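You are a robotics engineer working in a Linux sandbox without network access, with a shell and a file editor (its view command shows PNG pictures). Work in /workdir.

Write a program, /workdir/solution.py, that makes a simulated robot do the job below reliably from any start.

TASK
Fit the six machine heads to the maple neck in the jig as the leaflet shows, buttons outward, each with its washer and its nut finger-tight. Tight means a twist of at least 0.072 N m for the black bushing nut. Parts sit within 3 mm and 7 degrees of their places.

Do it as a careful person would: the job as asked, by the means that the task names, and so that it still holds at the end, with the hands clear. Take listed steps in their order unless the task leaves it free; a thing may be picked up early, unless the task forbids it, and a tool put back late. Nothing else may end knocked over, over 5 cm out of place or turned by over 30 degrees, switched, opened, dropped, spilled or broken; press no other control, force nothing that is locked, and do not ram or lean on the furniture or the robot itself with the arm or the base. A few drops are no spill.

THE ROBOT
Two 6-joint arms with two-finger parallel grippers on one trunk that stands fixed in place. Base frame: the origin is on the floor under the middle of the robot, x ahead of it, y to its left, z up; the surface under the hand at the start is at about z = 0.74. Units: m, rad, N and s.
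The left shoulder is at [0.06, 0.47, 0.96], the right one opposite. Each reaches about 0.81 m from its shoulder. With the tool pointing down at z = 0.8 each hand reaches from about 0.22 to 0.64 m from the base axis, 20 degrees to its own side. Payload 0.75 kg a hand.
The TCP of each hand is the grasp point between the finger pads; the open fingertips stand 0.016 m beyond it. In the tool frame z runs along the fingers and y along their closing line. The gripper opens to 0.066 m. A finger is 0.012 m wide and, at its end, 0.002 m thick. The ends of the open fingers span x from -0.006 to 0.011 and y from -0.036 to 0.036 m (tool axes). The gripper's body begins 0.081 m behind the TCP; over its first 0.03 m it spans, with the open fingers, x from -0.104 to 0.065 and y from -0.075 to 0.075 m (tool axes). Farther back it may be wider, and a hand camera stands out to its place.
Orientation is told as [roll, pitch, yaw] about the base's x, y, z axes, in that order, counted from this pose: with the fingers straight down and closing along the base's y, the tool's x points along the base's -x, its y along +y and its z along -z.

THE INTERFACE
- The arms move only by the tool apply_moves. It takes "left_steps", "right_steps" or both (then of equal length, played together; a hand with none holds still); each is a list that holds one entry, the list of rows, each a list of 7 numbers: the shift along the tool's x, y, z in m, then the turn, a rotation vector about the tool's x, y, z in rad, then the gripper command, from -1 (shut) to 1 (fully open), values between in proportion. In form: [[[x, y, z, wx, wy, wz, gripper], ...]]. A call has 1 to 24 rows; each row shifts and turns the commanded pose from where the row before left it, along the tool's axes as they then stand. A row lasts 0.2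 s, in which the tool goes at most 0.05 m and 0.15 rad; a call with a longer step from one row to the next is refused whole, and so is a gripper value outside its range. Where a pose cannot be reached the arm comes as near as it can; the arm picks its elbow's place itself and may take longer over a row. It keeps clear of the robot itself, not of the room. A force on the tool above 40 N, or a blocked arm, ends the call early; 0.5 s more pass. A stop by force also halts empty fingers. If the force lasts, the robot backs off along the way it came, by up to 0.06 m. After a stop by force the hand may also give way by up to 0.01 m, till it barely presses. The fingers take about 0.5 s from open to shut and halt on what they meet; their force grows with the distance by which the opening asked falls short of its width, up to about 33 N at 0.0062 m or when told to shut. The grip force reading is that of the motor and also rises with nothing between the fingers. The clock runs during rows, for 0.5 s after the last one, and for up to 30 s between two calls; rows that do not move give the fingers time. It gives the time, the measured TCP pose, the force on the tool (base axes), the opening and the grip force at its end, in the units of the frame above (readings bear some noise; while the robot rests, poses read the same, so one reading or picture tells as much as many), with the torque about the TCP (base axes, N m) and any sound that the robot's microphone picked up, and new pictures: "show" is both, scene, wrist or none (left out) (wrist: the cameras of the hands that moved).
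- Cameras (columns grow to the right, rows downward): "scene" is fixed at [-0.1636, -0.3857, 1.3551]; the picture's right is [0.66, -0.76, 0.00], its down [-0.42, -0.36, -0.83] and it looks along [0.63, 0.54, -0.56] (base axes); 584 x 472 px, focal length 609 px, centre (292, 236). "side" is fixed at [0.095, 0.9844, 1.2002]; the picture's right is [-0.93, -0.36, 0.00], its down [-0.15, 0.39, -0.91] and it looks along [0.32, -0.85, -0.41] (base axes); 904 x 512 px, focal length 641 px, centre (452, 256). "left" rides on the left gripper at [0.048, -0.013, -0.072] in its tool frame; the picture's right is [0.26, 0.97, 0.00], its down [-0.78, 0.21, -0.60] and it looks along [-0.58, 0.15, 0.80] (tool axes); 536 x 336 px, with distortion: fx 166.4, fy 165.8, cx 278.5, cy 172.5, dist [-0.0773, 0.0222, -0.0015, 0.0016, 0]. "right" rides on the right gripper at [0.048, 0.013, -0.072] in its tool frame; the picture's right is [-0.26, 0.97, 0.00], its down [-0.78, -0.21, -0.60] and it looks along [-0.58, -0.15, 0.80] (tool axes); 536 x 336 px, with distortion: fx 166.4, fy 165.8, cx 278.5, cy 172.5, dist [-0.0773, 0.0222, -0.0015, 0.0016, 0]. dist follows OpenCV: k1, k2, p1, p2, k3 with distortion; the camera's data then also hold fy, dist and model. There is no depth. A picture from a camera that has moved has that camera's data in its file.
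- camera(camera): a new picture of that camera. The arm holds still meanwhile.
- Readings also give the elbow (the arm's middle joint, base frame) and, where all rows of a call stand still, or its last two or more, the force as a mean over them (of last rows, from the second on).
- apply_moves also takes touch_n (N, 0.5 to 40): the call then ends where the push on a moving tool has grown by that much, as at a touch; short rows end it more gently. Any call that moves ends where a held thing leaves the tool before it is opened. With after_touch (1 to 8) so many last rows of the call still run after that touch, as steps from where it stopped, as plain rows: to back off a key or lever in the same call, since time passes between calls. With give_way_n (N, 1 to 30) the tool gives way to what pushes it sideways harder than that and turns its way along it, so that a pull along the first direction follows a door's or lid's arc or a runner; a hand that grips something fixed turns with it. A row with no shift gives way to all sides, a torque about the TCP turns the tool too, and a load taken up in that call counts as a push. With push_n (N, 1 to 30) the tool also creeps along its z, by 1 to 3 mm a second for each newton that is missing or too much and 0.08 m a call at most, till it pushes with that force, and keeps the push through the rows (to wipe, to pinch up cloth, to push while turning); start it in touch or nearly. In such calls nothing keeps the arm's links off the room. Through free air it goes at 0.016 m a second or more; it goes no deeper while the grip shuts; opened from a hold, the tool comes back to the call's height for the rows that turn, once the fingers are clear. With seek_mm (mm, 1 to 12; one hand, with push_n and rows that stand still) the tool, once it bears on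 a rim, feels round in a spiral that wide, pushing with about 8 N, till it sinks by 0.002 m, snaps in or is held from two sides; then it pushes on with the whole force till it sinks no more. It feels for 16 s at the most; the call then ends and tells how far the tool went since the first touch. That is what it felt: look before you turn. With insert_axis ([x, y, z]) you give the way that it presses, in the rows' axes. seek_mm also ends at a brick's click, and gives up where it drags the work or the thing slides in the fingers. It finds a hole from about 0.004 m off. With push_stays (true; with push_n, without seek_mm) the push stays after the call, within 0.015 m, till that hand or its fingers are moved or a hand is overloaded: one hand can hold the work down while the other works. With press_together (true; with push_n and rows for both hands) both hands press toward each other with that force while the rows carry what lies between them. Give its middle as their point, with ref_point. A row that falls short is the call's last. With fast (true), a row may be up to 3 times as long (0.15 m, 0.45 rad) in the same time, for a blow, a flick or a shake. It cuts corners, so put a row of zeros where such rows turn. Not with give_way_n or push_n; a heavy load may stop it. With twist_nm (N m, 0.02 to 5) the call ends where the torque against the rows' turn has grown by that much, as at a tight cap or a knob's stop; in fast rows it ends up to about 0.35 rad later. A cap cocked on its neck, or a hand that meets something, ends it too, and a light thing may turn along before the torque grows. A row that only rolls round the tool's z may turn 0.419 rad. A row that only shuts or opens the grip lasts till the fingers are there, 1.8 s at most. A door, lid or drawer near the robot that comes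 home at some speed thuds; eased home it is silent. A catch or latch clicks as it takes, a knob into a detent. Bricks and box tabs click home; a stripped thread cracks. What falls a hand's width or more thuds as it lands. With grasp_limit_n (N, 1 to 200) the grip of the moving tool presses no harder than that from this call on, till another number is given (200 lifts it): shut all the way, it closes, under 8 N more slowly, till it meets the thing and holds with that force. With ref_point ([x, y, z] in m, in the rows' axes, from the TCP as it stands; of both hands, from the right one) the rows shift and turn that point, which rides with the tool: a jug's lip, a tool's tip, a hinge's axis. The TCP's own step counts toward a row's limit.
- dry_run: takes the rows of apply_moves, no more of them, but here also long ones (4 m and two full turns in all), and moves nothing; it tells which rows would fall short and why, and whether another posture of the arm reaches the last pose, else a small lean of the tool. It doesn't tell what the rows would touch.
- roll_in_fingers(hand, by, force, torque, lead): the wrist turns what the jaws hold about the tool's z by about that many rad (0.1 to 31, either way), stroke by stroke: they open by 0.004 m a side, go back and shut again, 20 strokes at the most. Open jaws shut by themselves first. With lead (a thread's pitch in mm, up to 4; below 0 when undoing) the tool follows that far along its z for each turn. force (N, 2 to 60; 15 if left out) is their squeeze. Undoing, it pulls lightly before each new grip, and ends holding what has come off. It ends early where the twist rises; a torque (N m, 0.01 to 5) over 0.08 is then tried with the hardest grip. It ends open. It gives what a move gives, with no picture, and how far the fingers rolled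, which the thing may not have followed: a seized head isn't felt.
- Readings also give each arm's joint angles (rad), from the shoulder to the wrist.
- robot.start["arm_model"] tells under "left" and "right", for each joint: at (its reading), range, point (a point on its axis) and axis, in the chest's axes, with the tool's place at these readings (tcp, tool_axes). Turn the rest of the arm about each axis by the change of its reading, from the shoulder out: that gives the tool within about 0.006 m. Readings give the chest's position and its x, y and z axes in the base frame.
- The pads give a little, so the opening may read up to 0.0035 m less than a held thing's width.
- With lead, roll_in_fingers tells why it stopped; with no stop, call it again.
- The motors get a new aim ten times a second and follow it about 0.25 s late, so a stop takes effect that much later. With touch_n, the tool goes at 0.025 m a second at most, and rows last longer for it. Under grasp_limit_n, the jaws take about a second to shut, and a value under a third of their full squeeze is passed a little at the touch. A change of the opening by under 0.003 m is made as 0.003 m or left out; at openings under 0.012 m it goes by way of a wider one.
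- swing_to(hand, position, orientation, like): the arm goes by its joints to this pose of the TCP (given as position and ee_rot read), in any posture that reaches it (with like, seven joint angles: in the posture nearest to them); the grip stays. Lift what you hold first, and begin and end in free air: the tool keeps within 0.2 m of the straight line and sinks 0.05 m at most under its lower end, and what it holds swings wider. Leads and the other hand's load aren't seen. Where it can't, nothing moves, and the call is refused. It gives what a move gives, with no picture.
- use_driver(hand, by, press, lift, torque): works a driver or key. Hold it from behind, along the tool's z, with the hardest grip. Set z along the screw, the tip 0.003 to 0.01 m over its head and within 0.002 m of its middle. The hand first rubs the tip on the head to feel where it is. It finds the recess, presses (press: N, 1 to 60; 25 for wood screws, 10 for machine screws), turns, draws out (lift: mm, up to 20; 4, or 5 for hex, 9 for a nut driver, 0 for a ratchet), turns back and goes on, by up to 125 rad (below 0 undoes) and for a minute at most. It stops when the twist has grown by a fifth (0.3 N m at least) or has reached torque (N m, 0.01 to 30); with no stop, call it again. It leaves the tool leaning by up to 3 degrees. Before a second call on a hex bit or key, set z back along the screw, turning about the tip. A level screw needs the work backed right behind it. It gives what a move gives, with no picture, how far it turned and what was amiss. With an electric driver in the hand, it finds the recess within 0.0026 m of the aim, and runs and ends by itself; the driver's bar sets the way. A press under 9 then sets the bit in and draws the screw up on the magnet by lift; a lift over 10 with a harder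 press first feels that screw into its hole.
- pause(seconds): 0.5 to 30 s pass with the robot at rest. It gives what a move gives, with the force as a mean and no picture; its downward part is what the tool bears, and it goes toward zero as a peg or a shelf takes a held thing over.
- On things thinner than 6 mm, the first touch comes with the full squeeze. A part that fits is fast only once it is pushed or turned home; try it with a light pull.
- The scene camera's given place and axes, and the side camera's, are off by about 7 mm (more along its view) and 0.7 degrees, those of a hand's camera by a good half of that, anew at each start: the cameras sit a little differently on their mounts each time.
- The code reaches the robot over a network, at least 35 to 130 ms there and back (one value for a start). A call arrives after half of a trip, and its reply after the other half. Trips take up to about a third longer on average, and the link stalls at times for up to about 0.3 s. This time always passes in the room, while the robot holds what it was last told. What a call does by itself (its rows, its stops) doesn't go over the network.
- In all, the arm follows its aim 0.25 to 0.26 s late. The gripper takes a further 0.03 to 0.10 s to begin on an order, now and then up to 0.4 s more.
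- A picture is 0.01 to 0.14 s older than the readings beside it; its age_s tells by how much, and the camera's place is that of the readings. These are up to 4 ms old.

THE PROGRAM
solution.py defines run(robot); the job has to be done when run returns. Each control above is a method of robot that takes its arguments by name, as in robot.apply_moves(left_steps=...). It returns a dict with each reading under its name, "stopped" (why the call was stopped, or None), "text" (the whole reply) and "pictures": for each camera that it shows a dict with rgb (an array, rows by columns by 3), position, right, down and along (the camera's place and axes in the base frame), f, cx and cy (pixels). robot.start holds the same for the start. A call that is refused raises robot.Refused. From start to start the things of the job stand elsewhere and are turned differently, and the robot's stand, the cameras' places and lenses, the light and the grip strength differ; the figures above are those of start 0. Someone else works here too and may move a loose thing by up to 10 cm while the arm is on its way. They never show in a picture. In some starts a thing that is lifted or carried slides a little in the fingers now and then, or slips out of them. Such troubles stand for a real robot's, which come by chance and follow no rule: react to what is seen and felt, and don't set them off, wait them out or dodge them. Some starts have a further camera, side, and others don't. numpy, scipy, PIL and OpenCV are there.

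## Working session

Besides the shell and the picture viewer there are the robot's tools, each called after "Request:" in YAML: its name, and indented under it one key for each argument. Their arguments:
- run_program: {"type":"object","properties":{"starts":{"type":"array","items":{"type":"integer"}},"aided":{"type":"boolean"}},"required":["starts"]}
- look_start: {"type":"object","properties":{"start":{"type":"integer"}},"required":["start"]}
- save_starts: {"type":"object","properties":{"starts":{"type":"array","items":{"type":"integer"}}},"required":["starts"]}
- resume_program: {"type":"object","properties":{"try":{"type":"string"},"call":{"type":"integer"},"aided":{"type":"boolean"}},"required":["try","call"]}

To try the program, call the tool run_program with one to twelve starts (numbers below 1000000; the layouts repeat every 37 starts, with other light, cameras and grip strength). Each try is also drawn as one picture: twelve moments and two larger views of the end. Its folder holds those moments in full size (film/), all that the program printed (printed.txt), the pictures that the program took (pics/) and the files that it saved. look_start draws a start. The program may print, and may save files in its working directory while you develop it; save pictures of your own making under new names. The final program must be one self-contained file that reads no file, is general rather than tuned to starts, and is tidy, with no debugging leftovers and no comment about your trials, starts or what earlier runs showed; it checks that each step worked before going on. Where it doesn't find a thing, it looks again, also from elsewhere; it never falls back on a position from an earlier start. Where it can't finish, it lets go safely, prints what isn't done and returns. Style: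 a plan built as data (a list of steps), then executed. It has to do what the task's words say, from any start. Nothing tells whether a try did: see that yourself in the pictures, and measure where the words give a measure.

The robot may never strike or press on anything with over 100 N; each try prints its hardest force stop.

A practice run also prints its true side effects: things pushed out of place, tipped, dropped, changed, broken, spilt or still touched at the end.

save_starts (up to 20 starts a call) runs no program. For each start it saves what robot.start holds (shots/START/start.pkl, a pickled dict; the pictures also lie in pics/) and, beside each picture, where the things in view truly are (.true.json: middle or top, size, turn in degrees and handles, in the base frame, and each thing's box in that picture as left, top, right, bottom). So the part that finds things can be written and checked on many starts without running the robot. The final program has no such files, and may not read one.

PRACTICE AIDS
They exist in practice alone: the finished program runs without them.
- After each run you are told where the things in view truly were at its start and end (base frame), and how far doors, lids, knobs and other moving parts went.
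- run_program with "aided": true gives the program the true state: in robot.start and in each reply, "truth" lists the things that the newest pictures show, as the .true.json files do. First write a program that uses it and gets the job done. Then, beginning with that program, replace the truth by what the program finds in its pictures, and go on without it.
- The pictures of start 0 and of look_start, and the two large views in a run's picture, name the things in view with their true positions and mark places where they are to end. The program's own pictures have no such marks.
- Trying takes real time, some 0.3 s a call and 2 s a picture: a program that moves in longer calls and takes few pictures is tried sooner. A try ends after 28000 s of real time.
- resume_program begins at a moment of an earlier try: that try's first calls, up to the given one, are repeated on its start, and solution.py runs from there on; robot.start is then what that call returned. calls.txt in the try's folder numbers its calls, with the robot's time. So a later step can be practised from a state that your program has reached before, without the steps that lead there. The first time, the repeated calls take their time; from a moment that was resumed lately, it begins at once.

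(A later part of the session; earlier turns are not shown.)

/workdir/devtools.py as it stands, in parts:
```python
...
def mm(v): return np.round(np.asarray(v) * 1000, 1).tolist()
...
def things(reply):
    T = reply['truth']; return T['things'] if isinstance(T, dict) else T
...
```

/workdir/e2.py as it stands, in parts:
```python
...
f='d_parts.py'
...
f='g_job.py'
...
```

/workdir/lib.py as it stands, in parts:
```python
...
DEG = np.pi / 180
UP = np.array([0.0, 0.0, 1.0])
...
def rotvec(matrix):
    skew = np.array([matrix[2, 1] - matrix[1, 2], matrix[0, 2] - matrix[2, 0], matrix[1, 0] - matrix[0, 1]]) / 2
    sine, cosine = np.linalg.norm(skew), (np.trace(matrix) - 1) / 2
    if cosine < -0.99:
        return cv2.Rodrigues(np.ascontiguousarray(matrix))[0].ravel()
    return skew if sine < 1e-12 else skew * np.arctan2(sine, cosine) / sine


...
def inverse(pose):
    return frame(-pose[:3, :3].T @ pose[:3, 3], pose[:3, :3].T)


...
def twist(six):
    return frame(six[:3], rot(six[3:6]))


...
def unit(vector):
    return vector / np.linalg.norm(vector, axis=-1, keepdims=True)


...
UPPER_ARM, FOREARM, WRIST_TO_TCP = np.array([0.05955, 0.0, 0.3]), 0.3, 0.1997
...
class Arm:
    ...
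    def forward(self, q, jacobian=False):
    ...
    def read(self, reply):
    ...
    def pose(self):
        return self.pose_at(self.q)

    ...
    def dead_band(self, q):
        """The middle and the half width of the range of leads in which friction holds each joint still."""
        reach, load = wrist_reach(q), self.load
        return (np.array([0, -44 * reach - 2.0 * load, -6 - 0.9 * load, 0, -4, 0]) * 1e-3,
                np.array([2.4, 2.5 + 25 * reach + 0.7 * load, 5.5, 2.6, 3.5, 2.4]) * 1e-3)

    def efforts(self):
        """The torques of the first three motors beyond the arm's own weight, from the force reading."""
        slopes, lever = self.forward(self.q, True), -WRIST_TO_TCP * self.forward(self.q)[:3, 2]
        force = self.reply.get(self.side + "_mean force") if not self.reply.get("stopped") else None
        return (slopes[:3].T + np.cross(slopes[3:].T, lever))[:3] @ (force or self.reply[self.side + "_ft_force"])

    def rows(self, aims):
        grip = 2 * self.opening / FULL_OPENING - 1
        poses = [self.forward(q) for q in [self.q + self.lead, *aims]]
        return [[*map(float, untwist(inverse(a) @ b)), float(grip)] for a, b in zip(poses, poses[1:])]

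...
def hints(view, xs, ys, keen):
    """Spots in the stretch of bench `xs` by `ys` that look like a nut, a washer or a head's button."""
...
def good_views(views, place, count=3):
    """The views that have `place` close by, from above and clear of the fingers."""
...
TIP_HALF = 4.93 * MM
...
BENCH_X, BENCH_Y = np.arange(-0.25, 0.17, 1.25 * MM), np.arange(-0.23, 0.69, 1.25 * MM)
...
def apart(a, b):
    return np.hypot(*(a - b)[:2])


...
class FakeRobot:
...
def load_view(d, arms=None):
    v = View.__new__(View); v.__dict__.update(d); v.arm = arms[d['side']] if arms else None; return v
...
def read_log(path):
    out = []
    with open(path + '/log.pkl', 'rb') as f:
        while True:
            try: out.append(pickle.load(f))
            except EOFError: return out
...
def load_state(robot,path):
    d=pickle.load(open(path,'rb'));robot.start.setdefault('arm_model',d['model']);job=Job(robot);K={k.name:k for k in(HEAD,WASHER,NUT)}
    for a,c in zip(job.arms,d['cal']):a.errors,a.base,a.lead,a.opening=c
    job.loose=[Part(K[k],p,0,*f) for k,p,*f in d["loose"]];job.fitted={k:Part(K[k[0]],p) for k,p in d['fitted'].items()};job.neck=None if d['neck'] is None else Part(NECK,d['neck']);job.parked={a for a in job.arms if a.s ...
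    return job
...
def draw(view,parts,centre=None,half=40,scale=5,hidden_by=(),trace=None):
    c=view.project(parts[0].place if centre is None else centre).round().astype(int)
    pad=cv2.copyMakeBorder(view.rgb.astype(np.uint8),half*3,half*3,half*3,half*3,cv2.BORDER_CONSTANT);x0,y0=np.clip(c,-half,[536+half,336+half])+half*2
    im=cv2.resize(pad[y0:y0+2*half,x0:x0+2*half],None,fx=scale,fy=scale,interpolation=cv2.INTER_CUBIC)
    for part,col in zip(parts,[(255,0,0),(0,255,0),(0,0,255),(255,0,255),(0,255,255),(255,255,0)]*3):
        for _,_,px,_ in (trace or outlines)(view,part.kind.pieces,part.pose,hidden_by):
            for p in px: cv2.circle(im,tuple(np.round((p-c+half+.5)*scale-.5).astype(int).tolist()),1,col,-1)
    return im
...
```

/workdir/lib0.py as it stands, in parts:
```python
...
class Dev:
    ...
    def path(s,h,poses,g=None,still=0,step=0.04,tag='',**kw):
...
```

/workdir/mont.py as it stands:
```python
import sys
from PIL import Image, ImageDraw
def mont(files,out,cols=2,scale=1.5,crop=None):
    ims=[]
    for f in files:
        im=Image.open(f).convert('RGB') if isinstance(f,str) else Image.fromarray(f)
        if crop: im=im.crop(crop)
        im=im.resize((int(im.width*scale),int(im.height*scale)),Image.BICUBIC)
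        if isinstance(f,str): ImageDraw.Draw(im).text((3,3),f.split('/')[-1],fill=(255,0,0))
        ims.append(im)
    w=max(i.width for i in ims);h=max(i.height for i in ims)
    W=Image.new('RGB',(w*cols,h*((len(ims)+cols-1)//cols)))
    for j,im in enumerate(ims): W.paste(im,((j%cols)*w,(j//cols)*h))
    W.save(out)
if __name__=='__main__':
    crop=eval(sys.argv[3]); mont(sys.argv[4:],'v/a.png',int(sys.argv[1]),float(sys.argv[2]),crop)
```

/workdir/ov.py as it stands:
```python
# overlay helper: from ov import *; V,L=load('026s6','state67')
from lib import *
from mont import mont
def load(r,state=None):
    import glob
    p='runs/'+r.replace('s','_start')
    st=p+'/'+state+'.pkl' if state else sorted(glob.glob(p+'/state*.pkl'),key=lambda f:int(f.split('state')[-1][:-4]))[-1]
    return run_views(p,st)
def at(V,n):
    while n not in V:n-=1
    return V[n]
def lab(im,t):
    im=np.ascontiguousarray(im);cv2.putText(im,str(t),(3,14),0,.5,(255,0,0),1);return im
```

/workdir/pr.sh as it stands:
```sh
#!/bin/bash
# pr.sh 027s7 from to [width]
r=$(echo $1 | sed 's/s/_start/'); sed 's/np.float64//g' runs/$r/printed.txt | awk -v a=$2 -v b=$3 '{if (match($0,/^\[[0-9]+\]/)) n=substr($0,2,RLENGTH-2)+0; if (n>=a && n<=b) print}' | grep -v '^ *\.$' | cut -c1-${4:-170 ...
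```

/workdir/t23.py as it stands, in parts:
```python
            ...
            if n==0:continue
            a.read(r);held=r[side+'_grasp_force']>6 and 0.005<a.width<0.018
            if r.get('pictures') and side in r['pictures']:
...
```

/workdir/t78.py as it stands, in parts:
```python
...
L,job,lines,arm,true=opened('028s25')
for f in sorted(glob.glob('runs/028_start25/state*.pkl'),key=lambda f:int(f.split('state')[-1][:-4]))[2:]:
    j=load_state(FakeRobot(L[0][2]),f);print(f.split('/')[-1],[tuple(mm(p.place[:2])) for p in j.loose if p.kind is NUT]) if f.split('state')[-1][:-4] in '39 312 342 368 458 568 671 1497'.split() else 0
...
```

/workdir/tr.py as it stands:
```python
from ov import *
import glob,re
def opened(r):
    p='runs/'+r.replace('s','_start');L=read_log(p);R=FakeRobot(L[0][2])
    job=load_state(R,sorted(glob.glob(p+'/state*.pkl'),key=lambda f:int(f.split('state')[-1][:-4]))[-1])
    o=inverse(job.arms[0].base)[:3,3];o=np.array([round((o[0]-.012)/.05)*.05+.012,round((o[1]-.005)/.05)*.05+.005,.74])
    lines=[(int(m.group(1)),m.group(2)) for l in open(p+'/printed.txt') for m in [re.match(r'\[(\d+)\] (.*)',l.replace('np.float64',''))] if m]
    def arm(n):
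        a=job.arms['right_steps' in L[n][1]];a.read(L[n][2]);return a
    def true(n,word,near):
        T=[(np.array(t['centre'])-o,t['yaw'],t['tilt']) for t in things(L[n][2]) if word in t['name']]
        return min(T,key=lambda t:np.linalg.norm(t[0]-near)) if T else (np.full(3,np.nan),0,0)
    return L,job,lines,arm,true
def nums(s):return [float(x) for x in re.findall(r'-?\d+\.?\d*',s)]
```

```bash
cd /workdir; cat > t81.py <<'E'
# washer grips: geometry at the moment of closing, and outcome
from tr import *
kind=sys.argv[1]
for r in sys.argv[2:]:
    L,job,lines,arm,true=opened(r)
    txt=open('runs/'+r.replace('s','_start')+'/printed.txt').read().replace('np.float64','').split('\n')
    cur=None;rows=[]
    for l in txt:
        m=re.match(r'\[(\d+)\] (.*)',l)
        if m and m.group(2).startswith('carry'):
            cur=dict(c=m.group(2),out='ok') if m.group(2).startswith('carry '+kind) else None
            if cur:rows.append(cur)
        elif cur and m and 'gripped' in l and 'g' not in cur:cur['g']=int(m.group(1));cur['gl']=nums(m.group(2))
        elif cur and m and m.group(2).startswith('=='):cur=None
        elif cur and not m and ': ' in l:cur['out']=l.split(': ',1)[1][:34];cur=None
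    for c in rows:
        if 'g' not in c:continue
        n=c['g'];v=nums(c['c']);a=arm(n-1);P0=a.pose;a=arm(n);P=a.pose;w=a.width;e=a.efforts();f=a.reply[a.side+'_grasp_force']
        tilt=np.arccos(-P[2,2]);low=lambda P:P[2,3]-TIP_HALF*abs(P[2,0])
        ws=[mm(arm(k).width) for k in (n+1,n+2)]
        if c['out']!='ok' or len(sys.argv)<6 or n%3==0:
          print(r[2:],n,a.side[0],'t',round(tilt/DEG),'z',v[-4],'low',mm(low(P0)),mm(low(P)),'roll',round(np.arcsin(P0[2,1])/DEG,1),round(np.arcsin(P[2,1])/DEG,1),'w',mm(w),ws,'F',round(f),'held',c['gl'][1:3],'e',round(e[1],1),c['out'])
E
python3 t81.py washer 027s3 027s4 027s12 027s20 027s31 027s22 028s3 028s6 028s9 028s17 028s22 028s23 028s25 028s27 028s36 2>&1 | cut -c1-170
```

```text
7s4 366 r t 6 z -0.5 low -0.5 -0.4 roll 0.1 0.2 w 15.6 [15.6, 15.6] F 10 held [1.7, -0.8] e -6.0 ok
7s4 465 r t 0 z 0.9 low -0.5 -0.5 roll -0.0 -0.3 w 17.1 [16.7, 16.7] F 11 held [0.3, 0.6] e -4.2 ok
7s12 598 r t 18 z 0.1 low 0.3 0.1 roll -0.1 -0.4 w 15.8 [15.8, 15.6] F 10 held [6.1, 0.2] e -4.6 the washer slipped out of the fing
7s20 429 l t 12 z -1.6 low 1.1 1.7 roll 0.1 0.8 w 12.3 [27.0, 66.0] F 4 held [0.4, -4.9] e -6.3 the fingers missed the washer
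7s20 441 l t 11 z -0.6 low 1.0 1.2 roll 0.0 0.4 w 15.7 [0.0, 0.0] F 10 held [1.0, -2.2] e -6.1 the washer slipped out of the fing
7s20 465 r t 6 z 3.4 low 0.0 -0.2 roll -0.4 0.1 w 15.9 [15.9, 15.9] F 10 held [6.1, 0.5] e -4.8 ok
7s20 521 l t 12 z -0.9 low 1.3 1.2 roll 0.0 0.2 w 15.7 [15.7, 0.0] F 10 held [2.8, -0.6] e -4.9 the left arm was stopped on its wa
7s20 535 l t 12 z -1.2 low 1.2 1.3 roll 0.1 0.4 w 15.7 [0.0, 0.0] F 10 held [1.0, -3.0] e -6.2 the washer slipped out of the fing
7s20 573 l t 12 z -0.9 low 1.2 1.2 roll 0.1 0.1 w 15.7 [0.0, 0.0] F 10 held [2.3, 0.2] e -5.3 the washer slipped out of the fing
7s31 478 r t 13 z -0.8 low 0.3 0.3 roll 0.1 0.0 w 0.0 [26.9, 66.0] F 3 held [3.9, -4.2] e -3.9 the fingers missed the washer
7s31 489 r t 12 z -0.9 low 0.4 0.3 roll 0.1 -0.2 w 15.8 [15.8, 15.8] F 10 held [3.3, 2.0] e -4.9 ok
7s22 391 l t 25 z -0.7 low 0.2 0.4 roll 0.0 -0.4 w 15.6 [15.6, 15.6] F 11 held [5.4, 1.7] e -5.2 the washer does not lie on the hea
7s22 449 l t 24 z -0.5 low 0.5 0.8 roll -0.1 -0.5 w 13.4 [27.1, 66.0] F 10 held [4.8, 2.6] e -3.2 the fingers missed the washer
7s22 462 r t 24 z 1.0 low 0.7 0.6 roll 0.0 0.3 w 15.6 [15.6, 15.6] F 10 held [6.1, -1.5] e -4.0 ok
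7s22 501 l t 19 z -0.5 low -1.1 -1.1 roll 0.1 0.3 w 15.6 [15.6, 15.6] F 10 held [5.6, -0.3] e -2.4 ok
8s3 405 l t 18 z 0.1 low 0.0 0.1 roll -0.2 0.0 w 15.9 [15.9, 15.5] F 10 held [5.7, 1.0] e -5.6 the washer slipped out of the fing
8s9 327 l t 36 z 1.0 low 0.9 0.9 roll 0.0 -0.1 w 15.6 [15.6, 15.6] F 10 held [5.4, 0.4] e -3.8 ok
8s9 357 l t 30 z 0.1 low 0.9 0.8 roll 0.0 -0.1 w 15.6 [15.6, 15.6] F 10 held [5.5, -1.1] e -4.1 ok
8s9 384 l t 18 z 0.2 low 0.7 0.6 roll -0.1 -0.1 w 15.6 [15.6, 15.6] F 10 held [5.3, -0.1] e -5.6 ok
8s9 447 l t 18 z -0.8 low 0.6 0.6 roll 0.1 0.2 w 15.8 [15.8, 15.8] F 10 held [6.0, -0.9] e -4.6 ok
8s9 477 l t 18 z 1.0 low 0.6 0.8 roll -0.1 -0.0 w 15.6 [15.6, 15.6] F 10 held [5.6, -0.8] e -5.3 ok
8s17 358 r t 24 z -0.7 low 0.6 0.5 roll -0.0 0.1 w 12.2 [27.0, 65.9] F 5 held [4.6, -0.0] e -4.9 the fingers missed the washer
8s17 375 r t 24 z -0.0 low 0.3 0.4 roll -0.0 -0.3 w 15.8 [0.0, 0.0] F 10 held [4.0, -1.0] e -4.8 the washer slipped out of the fing
8s17 391 r t 30 z -0.7 low 0.4 0.8 roll 0.1 0.0 w 15.5 [15.5, 15.5] F 10 held [6.0, 0.6] e -4.5 the washer slipped out of the fing
8s17 425 r t 24 z 0.2 low 0.6 0.3 roll -0.1 -0.2 w 15.5 [15.5, 15.5] F 10 held [4.9, -0.2] e -4.0 the washer is not on its post
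8s17 493 r t 24 z 8.1 low 8.5 8.3 roll -0.4 -0.7 w 15.5 [15.5, 15.5] F 10 held [3.9, 1.6] e -5.6 the washer is not on its post
8s17 542 r t 24 z 7.8 low 7.3 7.7 roll 0.2 -0.2 w 24.8 [27.4, 65.5] F 10 held [6.2, -1.7] e -4.6 the fingers missed the washer
8s17 561 r t 24 z 8.0 low 8.5 8.3 roll -0.5 -1.0 w 15.8 [15.8, 15.8] F 9 held [4.1, 0.7] e -5.6 the washer is not on its post
8s22 342 l t 24 z -0.6 low 0.6 0.6 roll -0.2 -0.1 w 15.6 [0.0, 0.0] F 10 held [3.9, 1.2] e -5.2 the washer slipped out of the fing
8s22 396 l t 18 z -0.6 low 0.4 0.3 roll -0.2 0.0 w 15.6 [15.6, 15.6] F 11 held [5.2, 0.6] e -4.4 ok
8s22 438 r t 12 z 0.1 low -0.0 0.1 roll 0.0 0.1 w 15.8 [15.8, 15.8] F 11 held [4.4, 0.2] e -5.1 ok
8s22 469 l t 12 z 0.1 low 0.4 0.4 roll 0.3 0.3 w 15.6 [0.7, 0.7] F 11 held [3.9, -1.2] e -3.1 the washer slipped out of the fing
8s22 535 l t 18 z 0.4 low 0.5 0.6 roll -0.2 0.1 w 15.6 [15.6, 15.6] F 11 held [5.8, 0.1] e -4.9 the washer does not sit well in th
8s22 555 l t 6 z -0.0 low 0.0 0.2 roll 0.3 0.4 w 15.6 [15.6, 15.6] F 12 held [3.3, -1.6] e -6.8 ok
8s23 501 r t 30 z -0.5 low 0.7 0.4 roll 0.1 0.1 w 15.9 [15.7, 15.7] F 11 held [5.1, -0.4] e -4.3 ok
8s23 546 r t 6 z -0.8 low 0.2 -0.2 roll 0.1 -0.1 w 15.9 [15.9, 15.9] F 10 held [2.0, -0.9] e -4.4 ok
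8s23 585 r t 25 z -0.5 low 0.3 0.5 roll -0.0 -0.1 w 15.7 [15.7, 15.7] F 9 held [5.1, 0.0] e -6.1 ok
8s23 618 l t 42 z -1.0 low 0.2 -0.0 roll 0.0 -0.0 w 15.9 [15.9, 15.9] F 10 held [5.0, -0.3] e -4.6 the washer slipped out of the fing
8s25 335 r t 30 z -0.2 low 1.6 1.7 roll 0.1 0.2 w 0.0 [25.5, 63.6] F 5 held [7.1, -0.5] e -4.7 the fingers missed the washer
8s25 361 r t 30 z -0.2 low 1.8 1.5 roll 0.0 -0.2 w 0.0 [26.7, 65.7] F 1 held [6.2, 0.6] e -3.4 the fingers missed the washer
8s25 435 l t 36 z -0.0 low 0.4 0.5 roll 0.4 0.1 w 15.9 [15.9, 15.9] F 11 held [5.2, -0.5] e -5.2 ok
8s25 554 l t 24 z -0.1 low 0.2 0.4 roll 0.0 0.0 w 15.6 [15.6, 15.6] F 11 held [4.5, -0.5] e -4.0 the left arm was stopped on its wa
8s25 579 l t 24 z -0.3 low 0.6 0.4 roll 0.1 0.0 w 15.6 [15.6, 15.6] F 12 held [4.6, -1.1] e -4.5 ok
8s27 336 r t 30 z -0.3 low 0.8 0.7 roll 0.1 -0.0 w 15.6 [15.6, 15.6] F 12 held [4.4, 1.4] e -4.0 ok
8s27 370 l t 36 z 0.1 low 0.6 0.6 roll 0.1 0.1 w 15.8 [0.0, 0.0] F 10 held [4.6, -0.9] e -5.2 the washer slipped out of the fing
8s27 393 l t 36 z -0.8 low 0.6 0.7 roll 0.3 0.1 w 15.8 [15.8, 15.8] F 10 held [5.3, -1.0] e -4.7 ok
8s27 478 l t 24 z 8.7 low 7.7 7.8 roll 0.3 0.9 w 23.9 [28.1, 65.9] F 12 held [4.6, -0.9] e -5.3 the fingers missed the washer
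8s27 490 l t 30 z -0.4 low 0.4 0.4 roll 0.1 0.1 w 0.0 [26.8, 27.0] F 12 held [4.1, -0.4] e -4.8 the fingers missed the washer
8s27 508 r t 30 z -0.5 low 0.4 0.5 roll -0.0 0.0 w 15.6 [0.0, 0.0] F 13 held [4.7, 1.3] e -4.5 the washer slipped out of the fing
8s27 528 l t 30 z -0.4 low 0.7 0.4 roll -0.0 0.1 w 15.8 [15.8, 15.8] F 10 held [4.4, -0.3] e -5.6 ok
8s27 554 l t 18 z 7.9 low 8.4 8.4 roll -0.2 -0.1 w 15.6 [15.6, 15.6] F 13 held [4.2, 0.9] e -4.7 the washer slipped out of the fing
8s36 306 r t 30 z 0.3 low 0.4 0.4 roll -0.1 -0.0 w 15.8 [15.6, 15.6] F 10 held [5.1, -1.1] e -4.4 ok
8s36 340 l t 36 z -0.1 low 0.6 0.6 roll 0.2 0.4 w 0.0 [26.6, 27.0] F 4 held [5.0, -1.3] e -4.0 the fingers missed the washer
8s36 366 r t 36 z -0.3 low 0.3 0.4 roll 0.0 -0.1 w 15.8 [0.0, 0.0] F 10 held [5.5, -0.1] e -4.5 the washer slipped out of the fing
8s36 384 l t 36 z -0.7 low 0.6 0.5 roll -0.4 -0.0 w 15.8 [15.6, 15.6] F 10 held [5.5, 1.6] e -5.3 ok
8s36 421 l t 30 z -1.2 low 0.4 0.6 roll -0.1 0.0 w 15.8 [15.8, 15.8] F 10 held [5.1, 0.3] e -3.8 the washer slipped out of the fing
8s36 473 l t 36 z -0.8 low 10.0 10.3 roll 0.2 -0.9 w 0.4 [27.1, 27.4] F 0 held [10.5, 4.2] e -14.3 the fingers missed the washer
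8s36 501 r t 48 z 0.8 low 0.5 0.2 roll 0.2 0.2 w 15.8 [15.8, 15.8] F 10 held [5.6, -0.5] e -4.6 the washer is not on its post
8s36 558 r t 48 z 0.6 low 0.6 0.3 roll -0.1 -0.1 w 15.8 [15.8, 15.8] F 10 held [5.4, 0.3] e -5.1 the washer is not on its post
```

```bash
cd /workdir; cat > t82.py <<'E'
# does the aim's error accumulate?  integrate the commands and compare with the readings
from tr import *
for r in sys.argv[1:]:
    L,job,lines,arm,true=opened(r)
    for k in (0,1):
        a=job.arms[k];a.read(L[0][2]);cmd=a.forward(a.q+a.dead_band(a.q)[0]);out=[];cnt=0
        for n in range(1,len(L)):
            name,kw,rep=L[n]
            if a.side+'_steps' not in kw:continue
            a.read(rep)
            if rep['stopped']:out.append('stop');cmd=a.forward(a.q+a.dead_band(a.q)[0]);cnt=0;continue
            for row in kw[a.side+'_steps'][0]:cmd=cmd@twist(np.array(row[:6]))
            cnt+=1
            if cnt in (1,5,20,50,100,200,400,800):
                P=a.forward(a.q+a.dead_band(a.q)[0]);out.append(f"{cnt}:{np.round((cmd-P)[:3,3]*1e3).astype(int)}{np.round(rotvec(cmd[:3,:3]@P[:3,:3].T)*1e3).astype(int)}")
        print(r,a.side,' '.join(out))
E
python3 t82.py 028s9 028s23 028s22
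```

```text
028s9 left 1:[-1  1 -5][ 2  5 -1] 5:[ 0 -1 -3][ 3  4 -2] 20:[0 0 8][ -5 -13  -2] 50:[ 0  0 -8][10  5 -1] 100:[ -1   3 -16][19 13 -4] 200:[-2 -2 -9][-2 18 -3] 400:[ 4 -4 16][-17 -19  -3] 800:[ 3 -6 12][-16 -10  -5]
028s9 right 1:[ 0 -2  7][  9 -11  -2] 5:[ 0  2 -4][8 6 6] 20:[-2 -1  1][ 7  3 -4] 50:[ 2  1 -4][ 6 -7  4]
028s23 left 1:[-1  2  2][ -7 -11   0] 5:[ 0  0 12][-18  -8  -1] 20:[-2 -2 -6][-8  9  0] 50:[0 0 7][-11 -13   4] 100:[ 2  4 -7][12 11  1] 200:[  0   0 -10][-4 17  0] stop 1:[ -2   0 -10][ 7 12 -5] 5:[-3  2  2][-4  0  5]
028s23 right 1:[ 1 -2  5][  8 -10  -3] 5:[ 0  2 -3][2 3 1] 20:[ 1  0 -4][-1  4  5] 50:[-4 -2  0][ 7 -1 -9] 100:[-1  0 -7][-9  4 -1] 200:[ 3 -1 -4][-2  1 -6] 400:[ 4 -2 -1][-2  3 -8] 800:[ 5  1 12][ -1 -10  -2]
028s22 left 1:[-1  1  2][ -7 -13   1] 5:[ 2  0 -4][-2  2  1] 20:[-1 -1  7][ -8 -10  -1] 50:[-3 -1  1][-4  0  1] 100:[ 1 -3 17][-20 -17  -2] 200:[-3 -4 -4][-7 13  2] stop 1:[ 3  0 10][-10 -13   5] 5:[ 1  0 19][-17 -18  -1] 20:[0 0 8][ -7 -11   5] 50:[-4  4 -8][18 15  9] stop 1:[-2 -2 -4][ 1  6 -2] 5:[ 2 -1 16][-23 -14  -2] 20:[ -4   7 -10][20 23  5] 50:[ 0  4 -8][ 7 10  7] 100:[-2  2 -8][ 6 18  0] 200:[-1  0 -6][1 7 1] 400:[ 0  1 -8][ 8 -2  6]
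028s22 right 1:[ 0 -2  6][ 11 -10   6] 5:[-1  2 -5][ 7 15  1] 20:[ 1  2 -1][ 2  0 -1] 50:[ 3  3 -2][ 5 -3 -6] 100:[4 3 3][ 8 -5 -6] 200:[ 4 -1  4][  4   1 -17] 400:[ 7 -8 -2][ -4  20 -27]
```

```bash
cd /workdir; cat > t83.py <<'E'
# structure function of (estimated aim - integrated command), per joint
from tr import *
import pickle
def series(r):
    L,job,lines,arm,true=opened(r);S=[]
    for k in (0,1):
        a=job.arms[k];a.read(L[0][2]);cmd=a.forward(a.q+a.dead_band(a.q)[0]);cur=[]
        for n in range(1,len(L)):
            name,kw,rep=L[n]
            if a.side+'_steps' not in kw:continue
            a.read(L[n-1][2]);q0=a.q.copy();a.read(rep)
            if rep['stopped']:
                S.append(cur);cur=[];cmd=a.forward(a.q+a.dead_band(a.q)[0]);continue
            rows=np.array(kw[a.side+'_steps'][0]);path=[]
            for row in rows:
                cmd=cmd@twist(row[:6]);path.append(cmd.copy())
            cur.append(dict(n=n,k=k,q0=q0,q=a.q.copy(),cmd=cmd.copy(),path=path,rows=rows,e=a.efforts(),w=a.width,z=a.pose[2,3],tq=np.array(rep[a.side+'_torque']),F=np.array(rep.get(a.side+'_mean force') or rep[a.side+'_ft_force']),mean=bool(rep.get(a.side+'_mean force'))))
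        S.append(cur)
    return job,[s for s in S if len(s)>20]
if __name__=='__main__':
  for r in sys.argv[1:]:
    job,S=series(r)
    for s in S:
        if len(s)<300:continue
        a=job.arms[s[0]['k']];E=[]
        for c in s:
            aim=c['q']+a.dead_band(c['q'])[0]-np.r_[c['e']/165,0,0,0];P=a.forward(aim);C=c['cmd']
            w=lambda P:P[:3,3]-P[:3,2]*WRIST_TO_TCP-a.shoulder
            u=unit(w(C));t=unit(np.cross(UP,u));v=np.cross(u,t)
            E.append(np.r_[np.array([u,t,v])@(w(P)-w(C)),np.array([u,t,v])@(P-C)[:3,3],np.array([u,t,v])@rotvec(P[:3,:3]@C[:3,:3].T)]*1e3)
        E=np.array(E);print(r,len(E),'  wrist rad,tan,vert | tcp | rot')
        for lag in (1,2,4,8,16,32,64,128,256):
            d=E[lag:]-E[:-lag];print('  ',lag,np.round(1.48*np.median(np.abs(d),0),2).tolist())
E
python3 t83.py 028s23 028s9
```

```text
028s23 2283   wrist rad,tan,vert | tcp | rot
   1 [0.72, 1.58, 3.35, 1.7, 1.57, 3.66, 3.51, 8.02, 5.11]
   2 [1.01, 1.68, 3.82, 1.99, 1.66, 4.1, 5.93, 9.55, 7.2]
   4 [1.14, 1.63, 3.84, 1.98, 1.69, 4.11, 5.31, 9.21, 6.73]
   8 [1.07, 1.75, 3.81, 2.07, 1.8, 4.19, 5.54, 9.31, 7.16]
   16 [1.13, 1.85, 3.93, 2.08, 1.88, 4.13, 5.92, 9.47, 6.99]
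   32 [1.19, 1.86, 4.16, 2.04, 1.91, 4.29, 5.97, 9.44, 7.38]
   64 [1.41, 1.98, 4.05, 2.13, 2.01, 4.21, 6.29, 9.46, 7.51]
   128 [1.89, 2.13, 4.2, 2.33, 2.18, 4.54, 6.21, 9.7, 8.07]
   256 [3.52, 2.2, 5.1, 3.45, 2.27, 5.48, 6.69, 10.19, 10.23]
028s9 1293   wrist rad,tan,vert | tcp | rot
   1 [0.86, 1.46, 2.28, 1.55, 1.61, 2.58, 4.15, 7.24, 4.36]
   2 [1.14, 1.67, 2.43, 1.91, 1.9, 2.72, 6.03, 7.73, 5.19]
   4 [1.1, 1.63, 2.54, 1.71, 1.9, 2.75, 4.6, 7.69, 5.3]
   8 [1.17, 1.61, 2.76, 1.85, 2.01, 3.17, 5.17, 8.08, 5.23]
   16 [1.23, 1.78, 2.86, 1.92, 2.08, 3.09, 5.76, 8.47, 5.42]
   32 [1.33, 1.89, 2.79, 1.97, 2.24, 3.29, 6.42, 8.53, 5.47]
   64 [1.39, 2.04, 3.01, 2.07, 2.26, 3.38, 6.77, 8.54, 6.03]
   128 [1.84, 2.13, 3.04, 2.18, 2.54, 3.65, 6.89, 8.93, 6.17]
   256 [2.81, 2.39, 3.69, 2.72, 2.86, 4.02, 7.79, 10.02, 8.17]
```

```bash
cd /workdir; cat > t84.py <<'E'
from t83 import *
from scipy.ndimage import median_filter
rows=[]
for r in sys.argv[1:]:
    job,S=series(r)
    for s in S:
        if len(s)<150:continue
        a=job.arms[s[0]['k']];E=[];prev=None
        for c in s:
            aim=c['q']+a.dead_band(c['q'])[0]-np.r_[c['e']/165,0,0,0];P=a.forward(aim);C=c['cmd']
            w=lambda P:P[:3,3]-P[:3,2]*WRIST_TO_TCP-a.shoulder
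            u=unit(w(C))
            E.append([np.linalg.norm(w(P))-np.linalg.norm(w(C)),np.abs(c['rows'][:,:3]).sum(),np.abs(c['rows'][:,3:6]).sum(),len(c['rows']),c['w']>.02 and c['z']>.02,c['q'][2],*u,*(w(P)-w(C))])
        E=np.array(E)
        # remove the slow drift (a smooth vector)
        X=E[:,6:9];t=np.linspace(0,1,len(E))[:,None];A=np.hstack([X,X*t,X*t*t,np.ones_like(t)]);ok=E[:,4]>0
        E[:,0]-=A@np.linalg.lstsq(A[ok],E[ok,0],rcond=1e-3)[0]
        for i in range(2,len(E)):
            if E[i,4] and E[i-1,4]:rows.append([E[i,0]*1e3,E[i-1,0]*1e3,E[i,1]*1e3,E[i,2]*1e3,E[i,3],E[i,5]])
R=np.array(rows);print(len(R))
def rep(name,m):
    if m.sum()>10:print(f'{name:22s}',m.sum(),'sd',round(1.48*np.median(np.abs(R[m,0])),2),'sd of change',round(1.48*np.median(np.abs(R[m,0]-R[m,1])),2),'corr',round(np.corrcoef(np.clip(R[m,0],-3,3),np.clip(R[m,1],-3,3))[0,1],2))
rep('still',R[:,2]<1e-6)
for lo,hi in ((1e-6,.5),(.5,1),(1,2),(2,4),(4,8),(8,16),(16,50),(50,2000)):rep(f'shift {lo}-{hi}',(R[:,2]>lo)&(R[:,2]<=hi))
for lo,hi in ((1e-6,4),(4,8),(8,16),(16,50),(50,300),(300,9000)):rep(f'turn {lo}-{hi}',(R[:,3]>lo)&(R[:,3]<=hi))
E
python3 t84.py 028s23 028s9 028s22 028s25 028s6 028s17
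```

```text
2977
still                  100 sd 0.93 sd of change 0.15 corr 0.94
shift 1e-06-0.5        25 sd 0.7 sd of change 0.35 corr 0.85
shift 0.5-1            68 sd 0.75 sd of change 0.55 corr 0.58
shift 1-2              141 sd 0.69 sd of change 0.62 corr 0.58
shift 2-4              189 sd 0.96 sd of change 0.8 corr 0.51
shift 4-8              210 sd 0.81 sd of change 0.66 corr 0.67
shift 8-16             344 sd 0.79 sd of change 0.93 corr 0.44
shift 16-50            347 sd 0.82 sd of change 0.86 corr 0.47
shift 50-2000          1553 sd 0.9 sd of change 1.12 corr 0.26
turn 1e-06-4           150 sd 0.74 sd of change 0.39 corr 0.76
turn 4-8               219 sd 0.8 sd of change 0.66 corr 0.6
turn 8-16              415 sd 0.84 sd of change 0.75 corr 0.56
turn 16-50             616 sd 0.78 sd of change 0.98 corr 0.43
turn 50-300            352 sd 0.96 sd of change 1.11 corr 0.32
turn 300-9000          1125 sd 0.89 sd of change 1.14 corr 0.23
```

```bash
cd /workdir; ./pr.sh 028s3 125 175 170 | head -40; echo; ./pr.sh 028s11 76 112 170 | head -32
```

```text
[127]   shows machine head [-22.0, 42.0] 0.8 ([-40.6, 38.9, 34.2], 88.0, 0)
[127] == seat machine head 4 350 real 408
[127] carry machine head 3.6 left 36 475 -145 [-104.1, 581.8, -0.6] [22.0, -42.0, 12.0]
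[132]   hover [-1.7, 0.5, 0.0] 0.74 0.66 ([-109.2, 588.2, 22.2], 55.0, 0)
[137]   gripped 7.8 [12.2, -0.3, 14.9] [11.9, 0.0, 14.8]
[138]   in hand [0.2, 0.2, 0.1] [ 1.  1. -1.] 0.95 7.8 [-107.1, 582.1, 13.2] ([-110.2, 588.2, 36.2], 55.0, 0)
[141]   at seat [22.0, -41.3, 12.0] 1.0 [0.0, 0.1, 0.1] 7.8 ([30.0, -46.3, 63.2], -89.0, 1)
[143]     [0.2, 0.2, 6.4, 0.1, 0.2, -0.0] [-0.2 -1.6 -0. ] ([32.0, -45.3, 41.2], -90.0, 1)
[144]     [0.7, -0.1, 0.3, -0.4, -0.2, -0.1] [-0.2 -2.4 -1.5] ([33.0, -45.3, 35.2], -90.0, 2)
[152]   shows machine head [22.0, 0.0] 0.61 ([36.7, -5.4, 34.2], -92.0, 9)
[152]   shows machine head [-22.0, 42.0] 0.8 ([-40.6, 38.9, 34.2], 88.0, 0)
[152]   amiss ('machine head', 1) [-0.9, 0.1, 2.5, 23.5, 150.5, -28.6] 0.97
seat machine head 4: a machine head does not sit in its pocket
[152] == recover 409 real 454
[152] == keep the neck off the plate 409 real 454
[159]   shows machine head [-22.0, 42.0] 0.81 ([-40.6, 38.9, 34.2], 88.0, 0)
[159]   shows machine head [22.0, -42.0] 0.83 ([33.0, -45.3, 34.2], -90.0, 0)
[159] carry machine head 4.0 right 12 6 47 [21.1, 0.1, 14.5] [-100.0, -45.0, 0.0]
[164]   hover [0.6, -0.2, -0.0] 0.97 0.92 ([36.7, -5.4, 34.2], -92.0, 9)
[169]   gripped 7.8 [6.4, 2.3, 17.6] [5.7, 1.0, 16.9]
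[172]   in hand [1.3, 0.2, -0.1] [ 2.  0. -1.] 1.0 7.8 [-99.8, -45.6, 35.9] ([-93.9, -36.2, 59.2], -43.0, 2)
[175]   touch [-0.6, -1.3, 0.0] [ 0.2 -3.8 -1.1]

[77]   at seat [22.0, -0.5, 11.9] 0.41 [0.8, 0.3, 0.2] 7.8 ([39.9, 8.8, 62.0], -86.0, 2)
[88]     [-0.0, -0.3, 6.0, 0.0, 0.0, -0.0] [-0.5  3.6  1.5] ([39.9, 6.8, 37.0], -86.0, 2)
[89]     [2.1, 0.7, 6.8, 0.2, -0.4, -0.1] [ 0.4 -3.8  0. ] ([40.9, 7.8, 38.0], -87.0, 3)
[90]     [0.9, 0.7, 2.4, -0.4, -0.7, 0.2] [ 1.  -3.4 -2.6] ([39.9, 7.8, 34.0], -89.0, 0)
[91]     [1.0, 0.8, 2.5, -0.3, -0.8, 0.2] [ 1.3 -4.5 -3. ] ([39.9, 7.8, 34.0], -89.0, 0)
[96]     [0.3, -0.2, 6.6, -0.3, -0.1, 1.5] [ 0.2  1.  -0.3] ([39.9, 6.8, 38.0], -88.0, 1)
[97]     [0.9, 0.7, 5.8, 0.1, -0.3, 1.5] [ 0.9 -4.  -2.3] ([39.9, 7.8, 37.0], -88.0, 1)
[98]     [0.4, 0.3, 2.3, -0.3, -0.5, 1.5] [ 1.1 -2.7 -1.5] ([39.9, 7.8, 34.0], -88.0, 0)
[99]     [0.6, 0.6, 2.2, -0.2, -0.5, 1.7] [ 0.9 -4.7 -2.8] ([39.9, 7.8, 34.0], -88.0, 0)
[106]     [0.2, -0.1, 5.9, 0.4, -0.1, -1.3] [-0.6 -0.5  0.8] ([39.9, 5.8, 38.0], -90.0, 1)
[107]     [0.6, 0.2, 2.5, 0.2, 0.1, -1.4] [-0.1 -2.9 -0. ] ([39.9, 6.8, 35.0], -90.0, 1)
[108]     [1.3, 0.4, 1.9, -0.6, -0.9, -0.9] [ 0.8 -4.8 -2.7] ([39.9, 6.8, 34.0], -90.0, 0)
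[109]     [1.2, 0.5, 2.0, -0.2, -0.5, -1.2] [ 0.5 -4.3 -1.2] ([39.9, 6.8, 34.0], -90.0, 0)
seat machine head 2: the machine head does not go into its pocket
[109] == recover 308 real 403
[111]   in hand [-1.8, 0.1, -0.4] [0. 1. 0.] 0.87 7.8 [-115.9, 163.0, 38.6] ([-105.8, 185.1, 59.0], -29.0, 1)
```

```bash
cd /workdir; for k in "machine head" washer nut; do echo "$k carries $(cat runs/02[78]_start*/printed.txt | grep -c "carry $k") lost $(cat runs/02[78]_start*/printed.txt | grep -c "LOST $k")"; done; grep -H "LOST [mn]" runs/02[678]_start*/printed.txt | sed 's/np.float64//g;s/printed.txt//' | cut -c1-150; cat runs/02[78]_start*/printed.txt | grep -E "^[a-z].*: " | sed 's/^[^:]*: //' | cut -c1-70 | sort | uniq -c | sort -rn | head -30; cat t63.py | head -30
```

```text
machine head carries 191 lost 2
washer carries 149 lost 17
nut carries 61 lost 0
runs/028_start11/:[303] LOST machine head [-113.1, 27.9, 59.1] ([-36.0, 49.0, 34.0], 91.0, 0)
runs/028_start31/:[78] LOST machine head [21.8, 41.6, 61.0] ([31.5, 12.4, 35.5], -90.0, 0)
     39 no washer is found within reach
     31 no machine head is found within reach
     19 the fingers missed the washer
     18 the washer slipped out of the fingers
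     11 the washer is not where it was
     11 no nut is found within reach
     10 a machine head does not sit in its pocket
      8 the nut is not tight on its washer
      7 the neck is out of reach
      5 the washer is not on its post
      4 the washer does not lie on the headstock
      3 the thread does not take the nut
      3 the machine head does not sit well in the fingers
      2 the nut is not where it was
      2 the neck did not follow
      2 the machine head slipped out of the fingers
      2 the machine head has slid in the fingers
      2 the machine head does not go into its pocket
      2 the machine head does not come down on the bench
      2 the left arm was stopped on its way: stopped in row 6 (left hand): the
      2 the left arm was stopped on its way: stopped in row 3 (left hand): the
      2 the left arm was stopped on its way: stopped in row 1 (left hand): the
      2 the fingers missed the nut
      1 the washer does not sit well in the fingers
      1 the right arm was stopped on its way: stopped in row 19 (right hand): 
      1 the right arm was stopped on its way: stopped in row 18 (right hand): 
      1 the machine head is not where it was
      1 the left hand does not reach [0.  0.2 0. ]
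      1 the left arm was stopped on its way: stopped in row 5 (left hand): the
      1 the left arm was stopped on its way: stopped in row 18 (left hand): th
from tr import *
for r in sys.argv[1:]:
    L,job,lines,arm,true=opened(r);out=[];cur=None;ev=0;holds=0
    for n in range(55,len(L)):
        name,kw,rep=L[n];k=[s for s in('left','right') if s+'_steps' in kw]
        if not k:continue
        a=arm(n);shut=kw[k[0]+'_steps'][0][-1][6]<-.99
        if shut and cur is None and 0.006<a.width<0.009:
            c,y,t=true(n,'head',a.pose[:3,3]);nm=None;cur=dict(n=n,t0=rep['t'],P=[],side=k[0]);holds+=1
        if cur and k[0]==cur['side']:
            if not shut:
                P=np.array(cur['P']);d=P[:,2:5]-P[0,2:5];bad=(np.abs(d).max(1)>3.2)|(P[:,6]>5)|(np.abs(wrap(P[:,5]-P[0,5],360))>4)
                if bad.any():
                    i=bad.argmax();ev+=1;print(r,'n',int(P[i,0]),'t',P[i-1:i+1,1].round(1),'first',d[i].round(0),'yaw',wrap(P[i,5]-P[0,5],360).round(),'tilt',P[i,6],'w',P[i,7].round(1),'| last',d[-1].round(0),wrap(P[-1,5]-P[0,5],360).round(),P[-1,6],P[-1,7].round(1),'after',true(n+1,'head',a.pose[:3,3])[2],'handtilt',round(np.arccos(-a.pose[2,2])/DEG))
                cur=None;continue
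            c,y,t=true(n,'head',a.pose[:3,3] if not cur['P'] else apply(a.pose,np.array(cur['P'][-1][2:5])/1e3))
            cur['P'].append([n,rep['t']-cur['t0'],*(apply(inverse(a.pose),c)*1e3),y-hand_heading(a.pose)/DEG,t,a.width*1e3])
    print(r,holds,'holds',ev,'events')
```

```bash
cd /workdir; python3 - <<'E'
from tr import *
for r,n in (('028s31',100),('028s11',330)):
    L,job,lines,arm,true=opened(r);o=inverse(job.arms[0].base)[:3,3]
    for k in range(n,len(L)):
        T=[t for t in things(L[k][2]) if t['tilt']>20]
        if T:print(r,k,[(mm(np.array(t['centre'])-o),t['yaw'],t['tilt'],t['size'],t['foot_top_z']) for t in T]);break
E
ls runs/028_start31/views* runs/028_start11/views*; grep -n "def dump_views" -A12 devtools.py; grep -n "def run_views" -A16 devtools.py; cat t30.py | head -30
```

```text
028s31 100 [([-124.0, 396.6, 23.2], 2.0, 102, [0.021, 0.052, 0.047], [0.733, 0.793])]
028s11 330 [([-162.8, 276.4, 6.7], 46.0, 98, [0.021, 0.052, 0.047], [0.735, 0.762])]
runs/028_start11/views291.pkl
runs/028_start11/views331.pkl
runs/028_start11/views347.pkl
runs/028_start11/views360.pkl
runs/028_start11/views378.pkl
runs/028_start11/views394.pkl
runs/028_start11/views40.pkl
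runs/028_start11/views407.pkl
runs/028_start31/views281.pkl
runs/028_start31/views299.pkl
runs/028_start31/views312.pkl
runs/028_start31/views326.pkl
runs/028_start31/views344.pkl
runs/028_start31/views356.pkl
runs/028_start31/views370.pkl
runs/028_start31/views387.pkl
runs/028_start31/views39.pkl
runs/028_start31/views400.pkl
84:def dump_views(views):
85-    try:
86-        n=getattr(ROBOT[0],'n',0)
87-        if isinstance(ROBOT[0],Recorder): pickle.dump([dump_view(v) for v in views],open(f'views{n}.pkl','wb'))
88-    except Exception as e: print('dump',e)
59:def run_views(path,state):
60-    L=read_log(path);d=pickle.load(open(state,'rb'));R=FakeRobot(L[0][2]);R.start.setdefault('arm_model',d['model']);arms={};V={}
61-    for s,c in zip(('left','right'),d['cal']):
62-        a=Arm(R,s);a.errors,a.base=c[:2];arms[s]=a
63-    for n,(name,kw,r) in enumerate(L):
64-        if n and r.get('pictures') and 'left_position' in r:
65-            for s in r['pictures']:
66-                if s in arms: arms[s].read(r);V[n]=View(r['pictures'][s],arms[s])
67-    return V,L
68-def draw(view,parts,centre=None,half=40,scale=5,hidden_by=(),trace=None):
69-    c=view.project(parts[0].place if centre is None else centre).round().astype(int)
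70-    pad=cv2.copyMakeBorder(view.rgb.astype(np.uint8),half*3,half*3,half*3,half*3,cv2.BORDER_CONSTANT);x0,y0=np.clip(c,-half,[536+half,336+half])+half*2
71-    im=cv2.resize(pad[y0:y0+2*half,x0:x0+2*half],None,fx=scale,fy=scale,interpolation=cv2.INTER_CUBIC)
72-    for part,col in zip(parts,[(255,0,0),(0,255,0),(0,0,255),(255,0,255),(0,255,255),(255,255,0)]*3):
73-        for _,_,px,_ in (trace or outlines)(view,part.kind.pieces,part.pose,hidden_by):
74-            for p in px: cv2.circle(im,tuple(np.round((p-c+half+.5)*scale-.5).astype(int).tolist()),1,col,-1)
75-    return im
from lib import *
from mont import mont
import lib
def setup(r,i):
    S=pickle.load(open(f'v/sv_{r}.pkl','rb'));R=FakeRobot(S['start']);job=load_state(R,S['state']);job.loose=[]
    arms={a.side:a for a in job.arms}
    views=[load_view(d,arms) for d in pickle.load(open(S['views'][i],'rb'))]
    return S,job,views
RS='026s1 026s2 026s6 026s7 026s9 026s10 026s12 026s17 026s20 026s25 026s32 026s36'.split()
def one(r):
    S=pickle.load(open(f'v/sv_{r}.pkl','rb'));res=[];ims=[];out=[]
    for i in range(len(S['views'])):
        S,job,views=setup(r,i);t0=time.time();res.append((job.loose_in(views,BENCH_Y,i>0),views,time.time()-t0))
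    T=[(next(k for k in(HEAD,WASHER,NUT) if k.name.split()[-1] in n),c,y,t) for n,c,y,t in S['T']]
    d=[min((c-p.place for p in res[-1][0] if p.kind is k),key=np.linalg.norm)*[1,1,0] for k,c,_,_ in T if k is not HEAD];d=np.median(d,0);T=[(k,c-d,y,t) for k,c,y,t in T]
    def near(k,c,p):return p.kind is k and apart((apply(p.pose,[.012,0,0]) if k is HEAD else p.place),c)<(.014 if k is HEAD else .008)
    for parts,_,_ in res:
        for p in parts:
            if p.kind is NUT and not any(near(k,c,p) for k,c,_,_ in T):T.append((NUT,p.place,None,0))
    for i,(parts,views,dt) in enumerate(res):
        missed=[t for t in T if not any(near(t[0],t[1],p) for p in parts)];false=[p for p in parts if not any(near(k,c,p) for k,c,_,_ in T)]
        out.append(f"{r} {i} n={len(views)} {dt:.0f}s nuts={sum(t[0] is NUT for t in T)} minq={[round(float(min(p.quality for p in parts if p.kind is k)),2) for k in(HEAD,WASHER,NUT)]} missed={[(k.name[-4:],mm(c),t) for k,c,y,t in missed]} lean={[(mm(p.place),mm(p.pose[:3,2]),round(p.quality,2)) for p in parts if p.leans]} false={[(p.kind.name[-4:],mm(p.place),round(p.quality,2)) for p in false]}")
        for k,c,y,t in missed:
            gv=good_views(views,c*[1,1,0])
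            H=[round(float(s),2) for v in views for s,kk,sp in hints(v,BENCH_X,BENCH_Y[np.abs(BENCH_Y-c[1])<.08],i>0) if kk is k and apart(sp,c)<(.03 if k is HEAD else .01)]
            p=(leaning_washer(good_views(views,c,6),c*[1,1,0]) if t>10 else identify(gv,k,c*[1,1,0])) if gv and k is not HEAD else None
            out.append(f"    {k.name} views={len(gv)} hints={H} q={p and round(p.quality,2)}")
            if i==0 or 1:
                for v in (gv+gv+gv)[:3] if gv else []:
                    im=draw(v,[p] if p else [],centre=c,half=24,scale=4);cv2.putText(im,f'{r} {i} {k.name[-4:]}',(3,14),0,.45,(255,0,0),1);ims.append(im)
```

```bash
cd /workdir; cat > t85.py <<'E'
from lib import *
from mont import mont
import glob
def views_of(r,n):
    p='runs/'+r.replace('s','_start');L=read_log(p);R=FakeRobot(L[0][2])
    st=sorted(glob.glob(p+'/state*.pkl'),key=lambda f:abs(int(f.split('state')[-1][:-4])-n))[0]
    job=load_state(R,st);arms={a.side:a for a in job.arms}
    return job,[load_view(d,arms) for d in pickle.load(open(f'{p}/views{n}.pkl','rb'))]
if __name__=='__main__':
    ims=[]
    for r,n,c in (('028s31',281,[-.124,.397,0]),('028s11',331,[-.163,.276,0])):
        job,views=views_of(r,n);c=np.array(c)
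        print(r,len(views),[(k.name[-4:],round(float(s),2),mm(sp-c)[:2]) for v in views for s,k,sp in hints(v,BENCH_X,BENCH_Y[np.abs(BENCH_Y-c[1])<.08],True) if apart(sp,c)<.04])
        for v in good_views(views,c,4):ims.append(draw(v,[],centre=c+.01*UP,half=44,scale=3))
    cv2.imwrite('v/a.png',np.vstack([np.hstack(ims[:4]),np.hstack((ims[4:]*2)[:4])])[...,::-1])
E
python3 t85.py
```

```text
028s31 10 [('nut', 0.55, [12.8, 9.3]), ('sher', 0.06, [11.5, 1.8]), ('head', 0.4, [11.5, -4.5]), ('nut', 0.43, [12.8, 15.5]), ('sher', 0.1, [11.5, 25.5]), ('head', 0.2, [9.0, -3.2]), ('head', 0.27, [17.8, 29.3]), ('head', 0.37, [9.0, -28.2])]
028s11 10 [('nut', 0.44, [-2.0, 22.8]), ('nut', 0.42, [1.8, 4.0]), ('head', 0.33, [-17.0, 6.5]), ('nut', 0.51, [-4.5, 20.3]), ('head', 0.22, [-14.5, 4.0]), ('head', 0.35, [24.3, -2.2])]Traceback (most recent call last):
  File "/workdir/t85.py", line 15, in <module>
    cv2.imwrite('v/a.png',np.vstack([np.hstack(ims[:4]),np.hstack((ims[4:]*2)[:4])])[...,::-1])
                                                        ~~~~~~~~~^^^^^^^^^^^^^^^^^
    return _nx.concatenate(arrs, 1, dtype=dtype, casting=casting)
           ~~~~~~~~~~~~~~~^^^^^^^^^^^^^^^^^^^^^^^^^^^^^^^^^^^^^^^
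ValueError: need at least one array to concatenate
```

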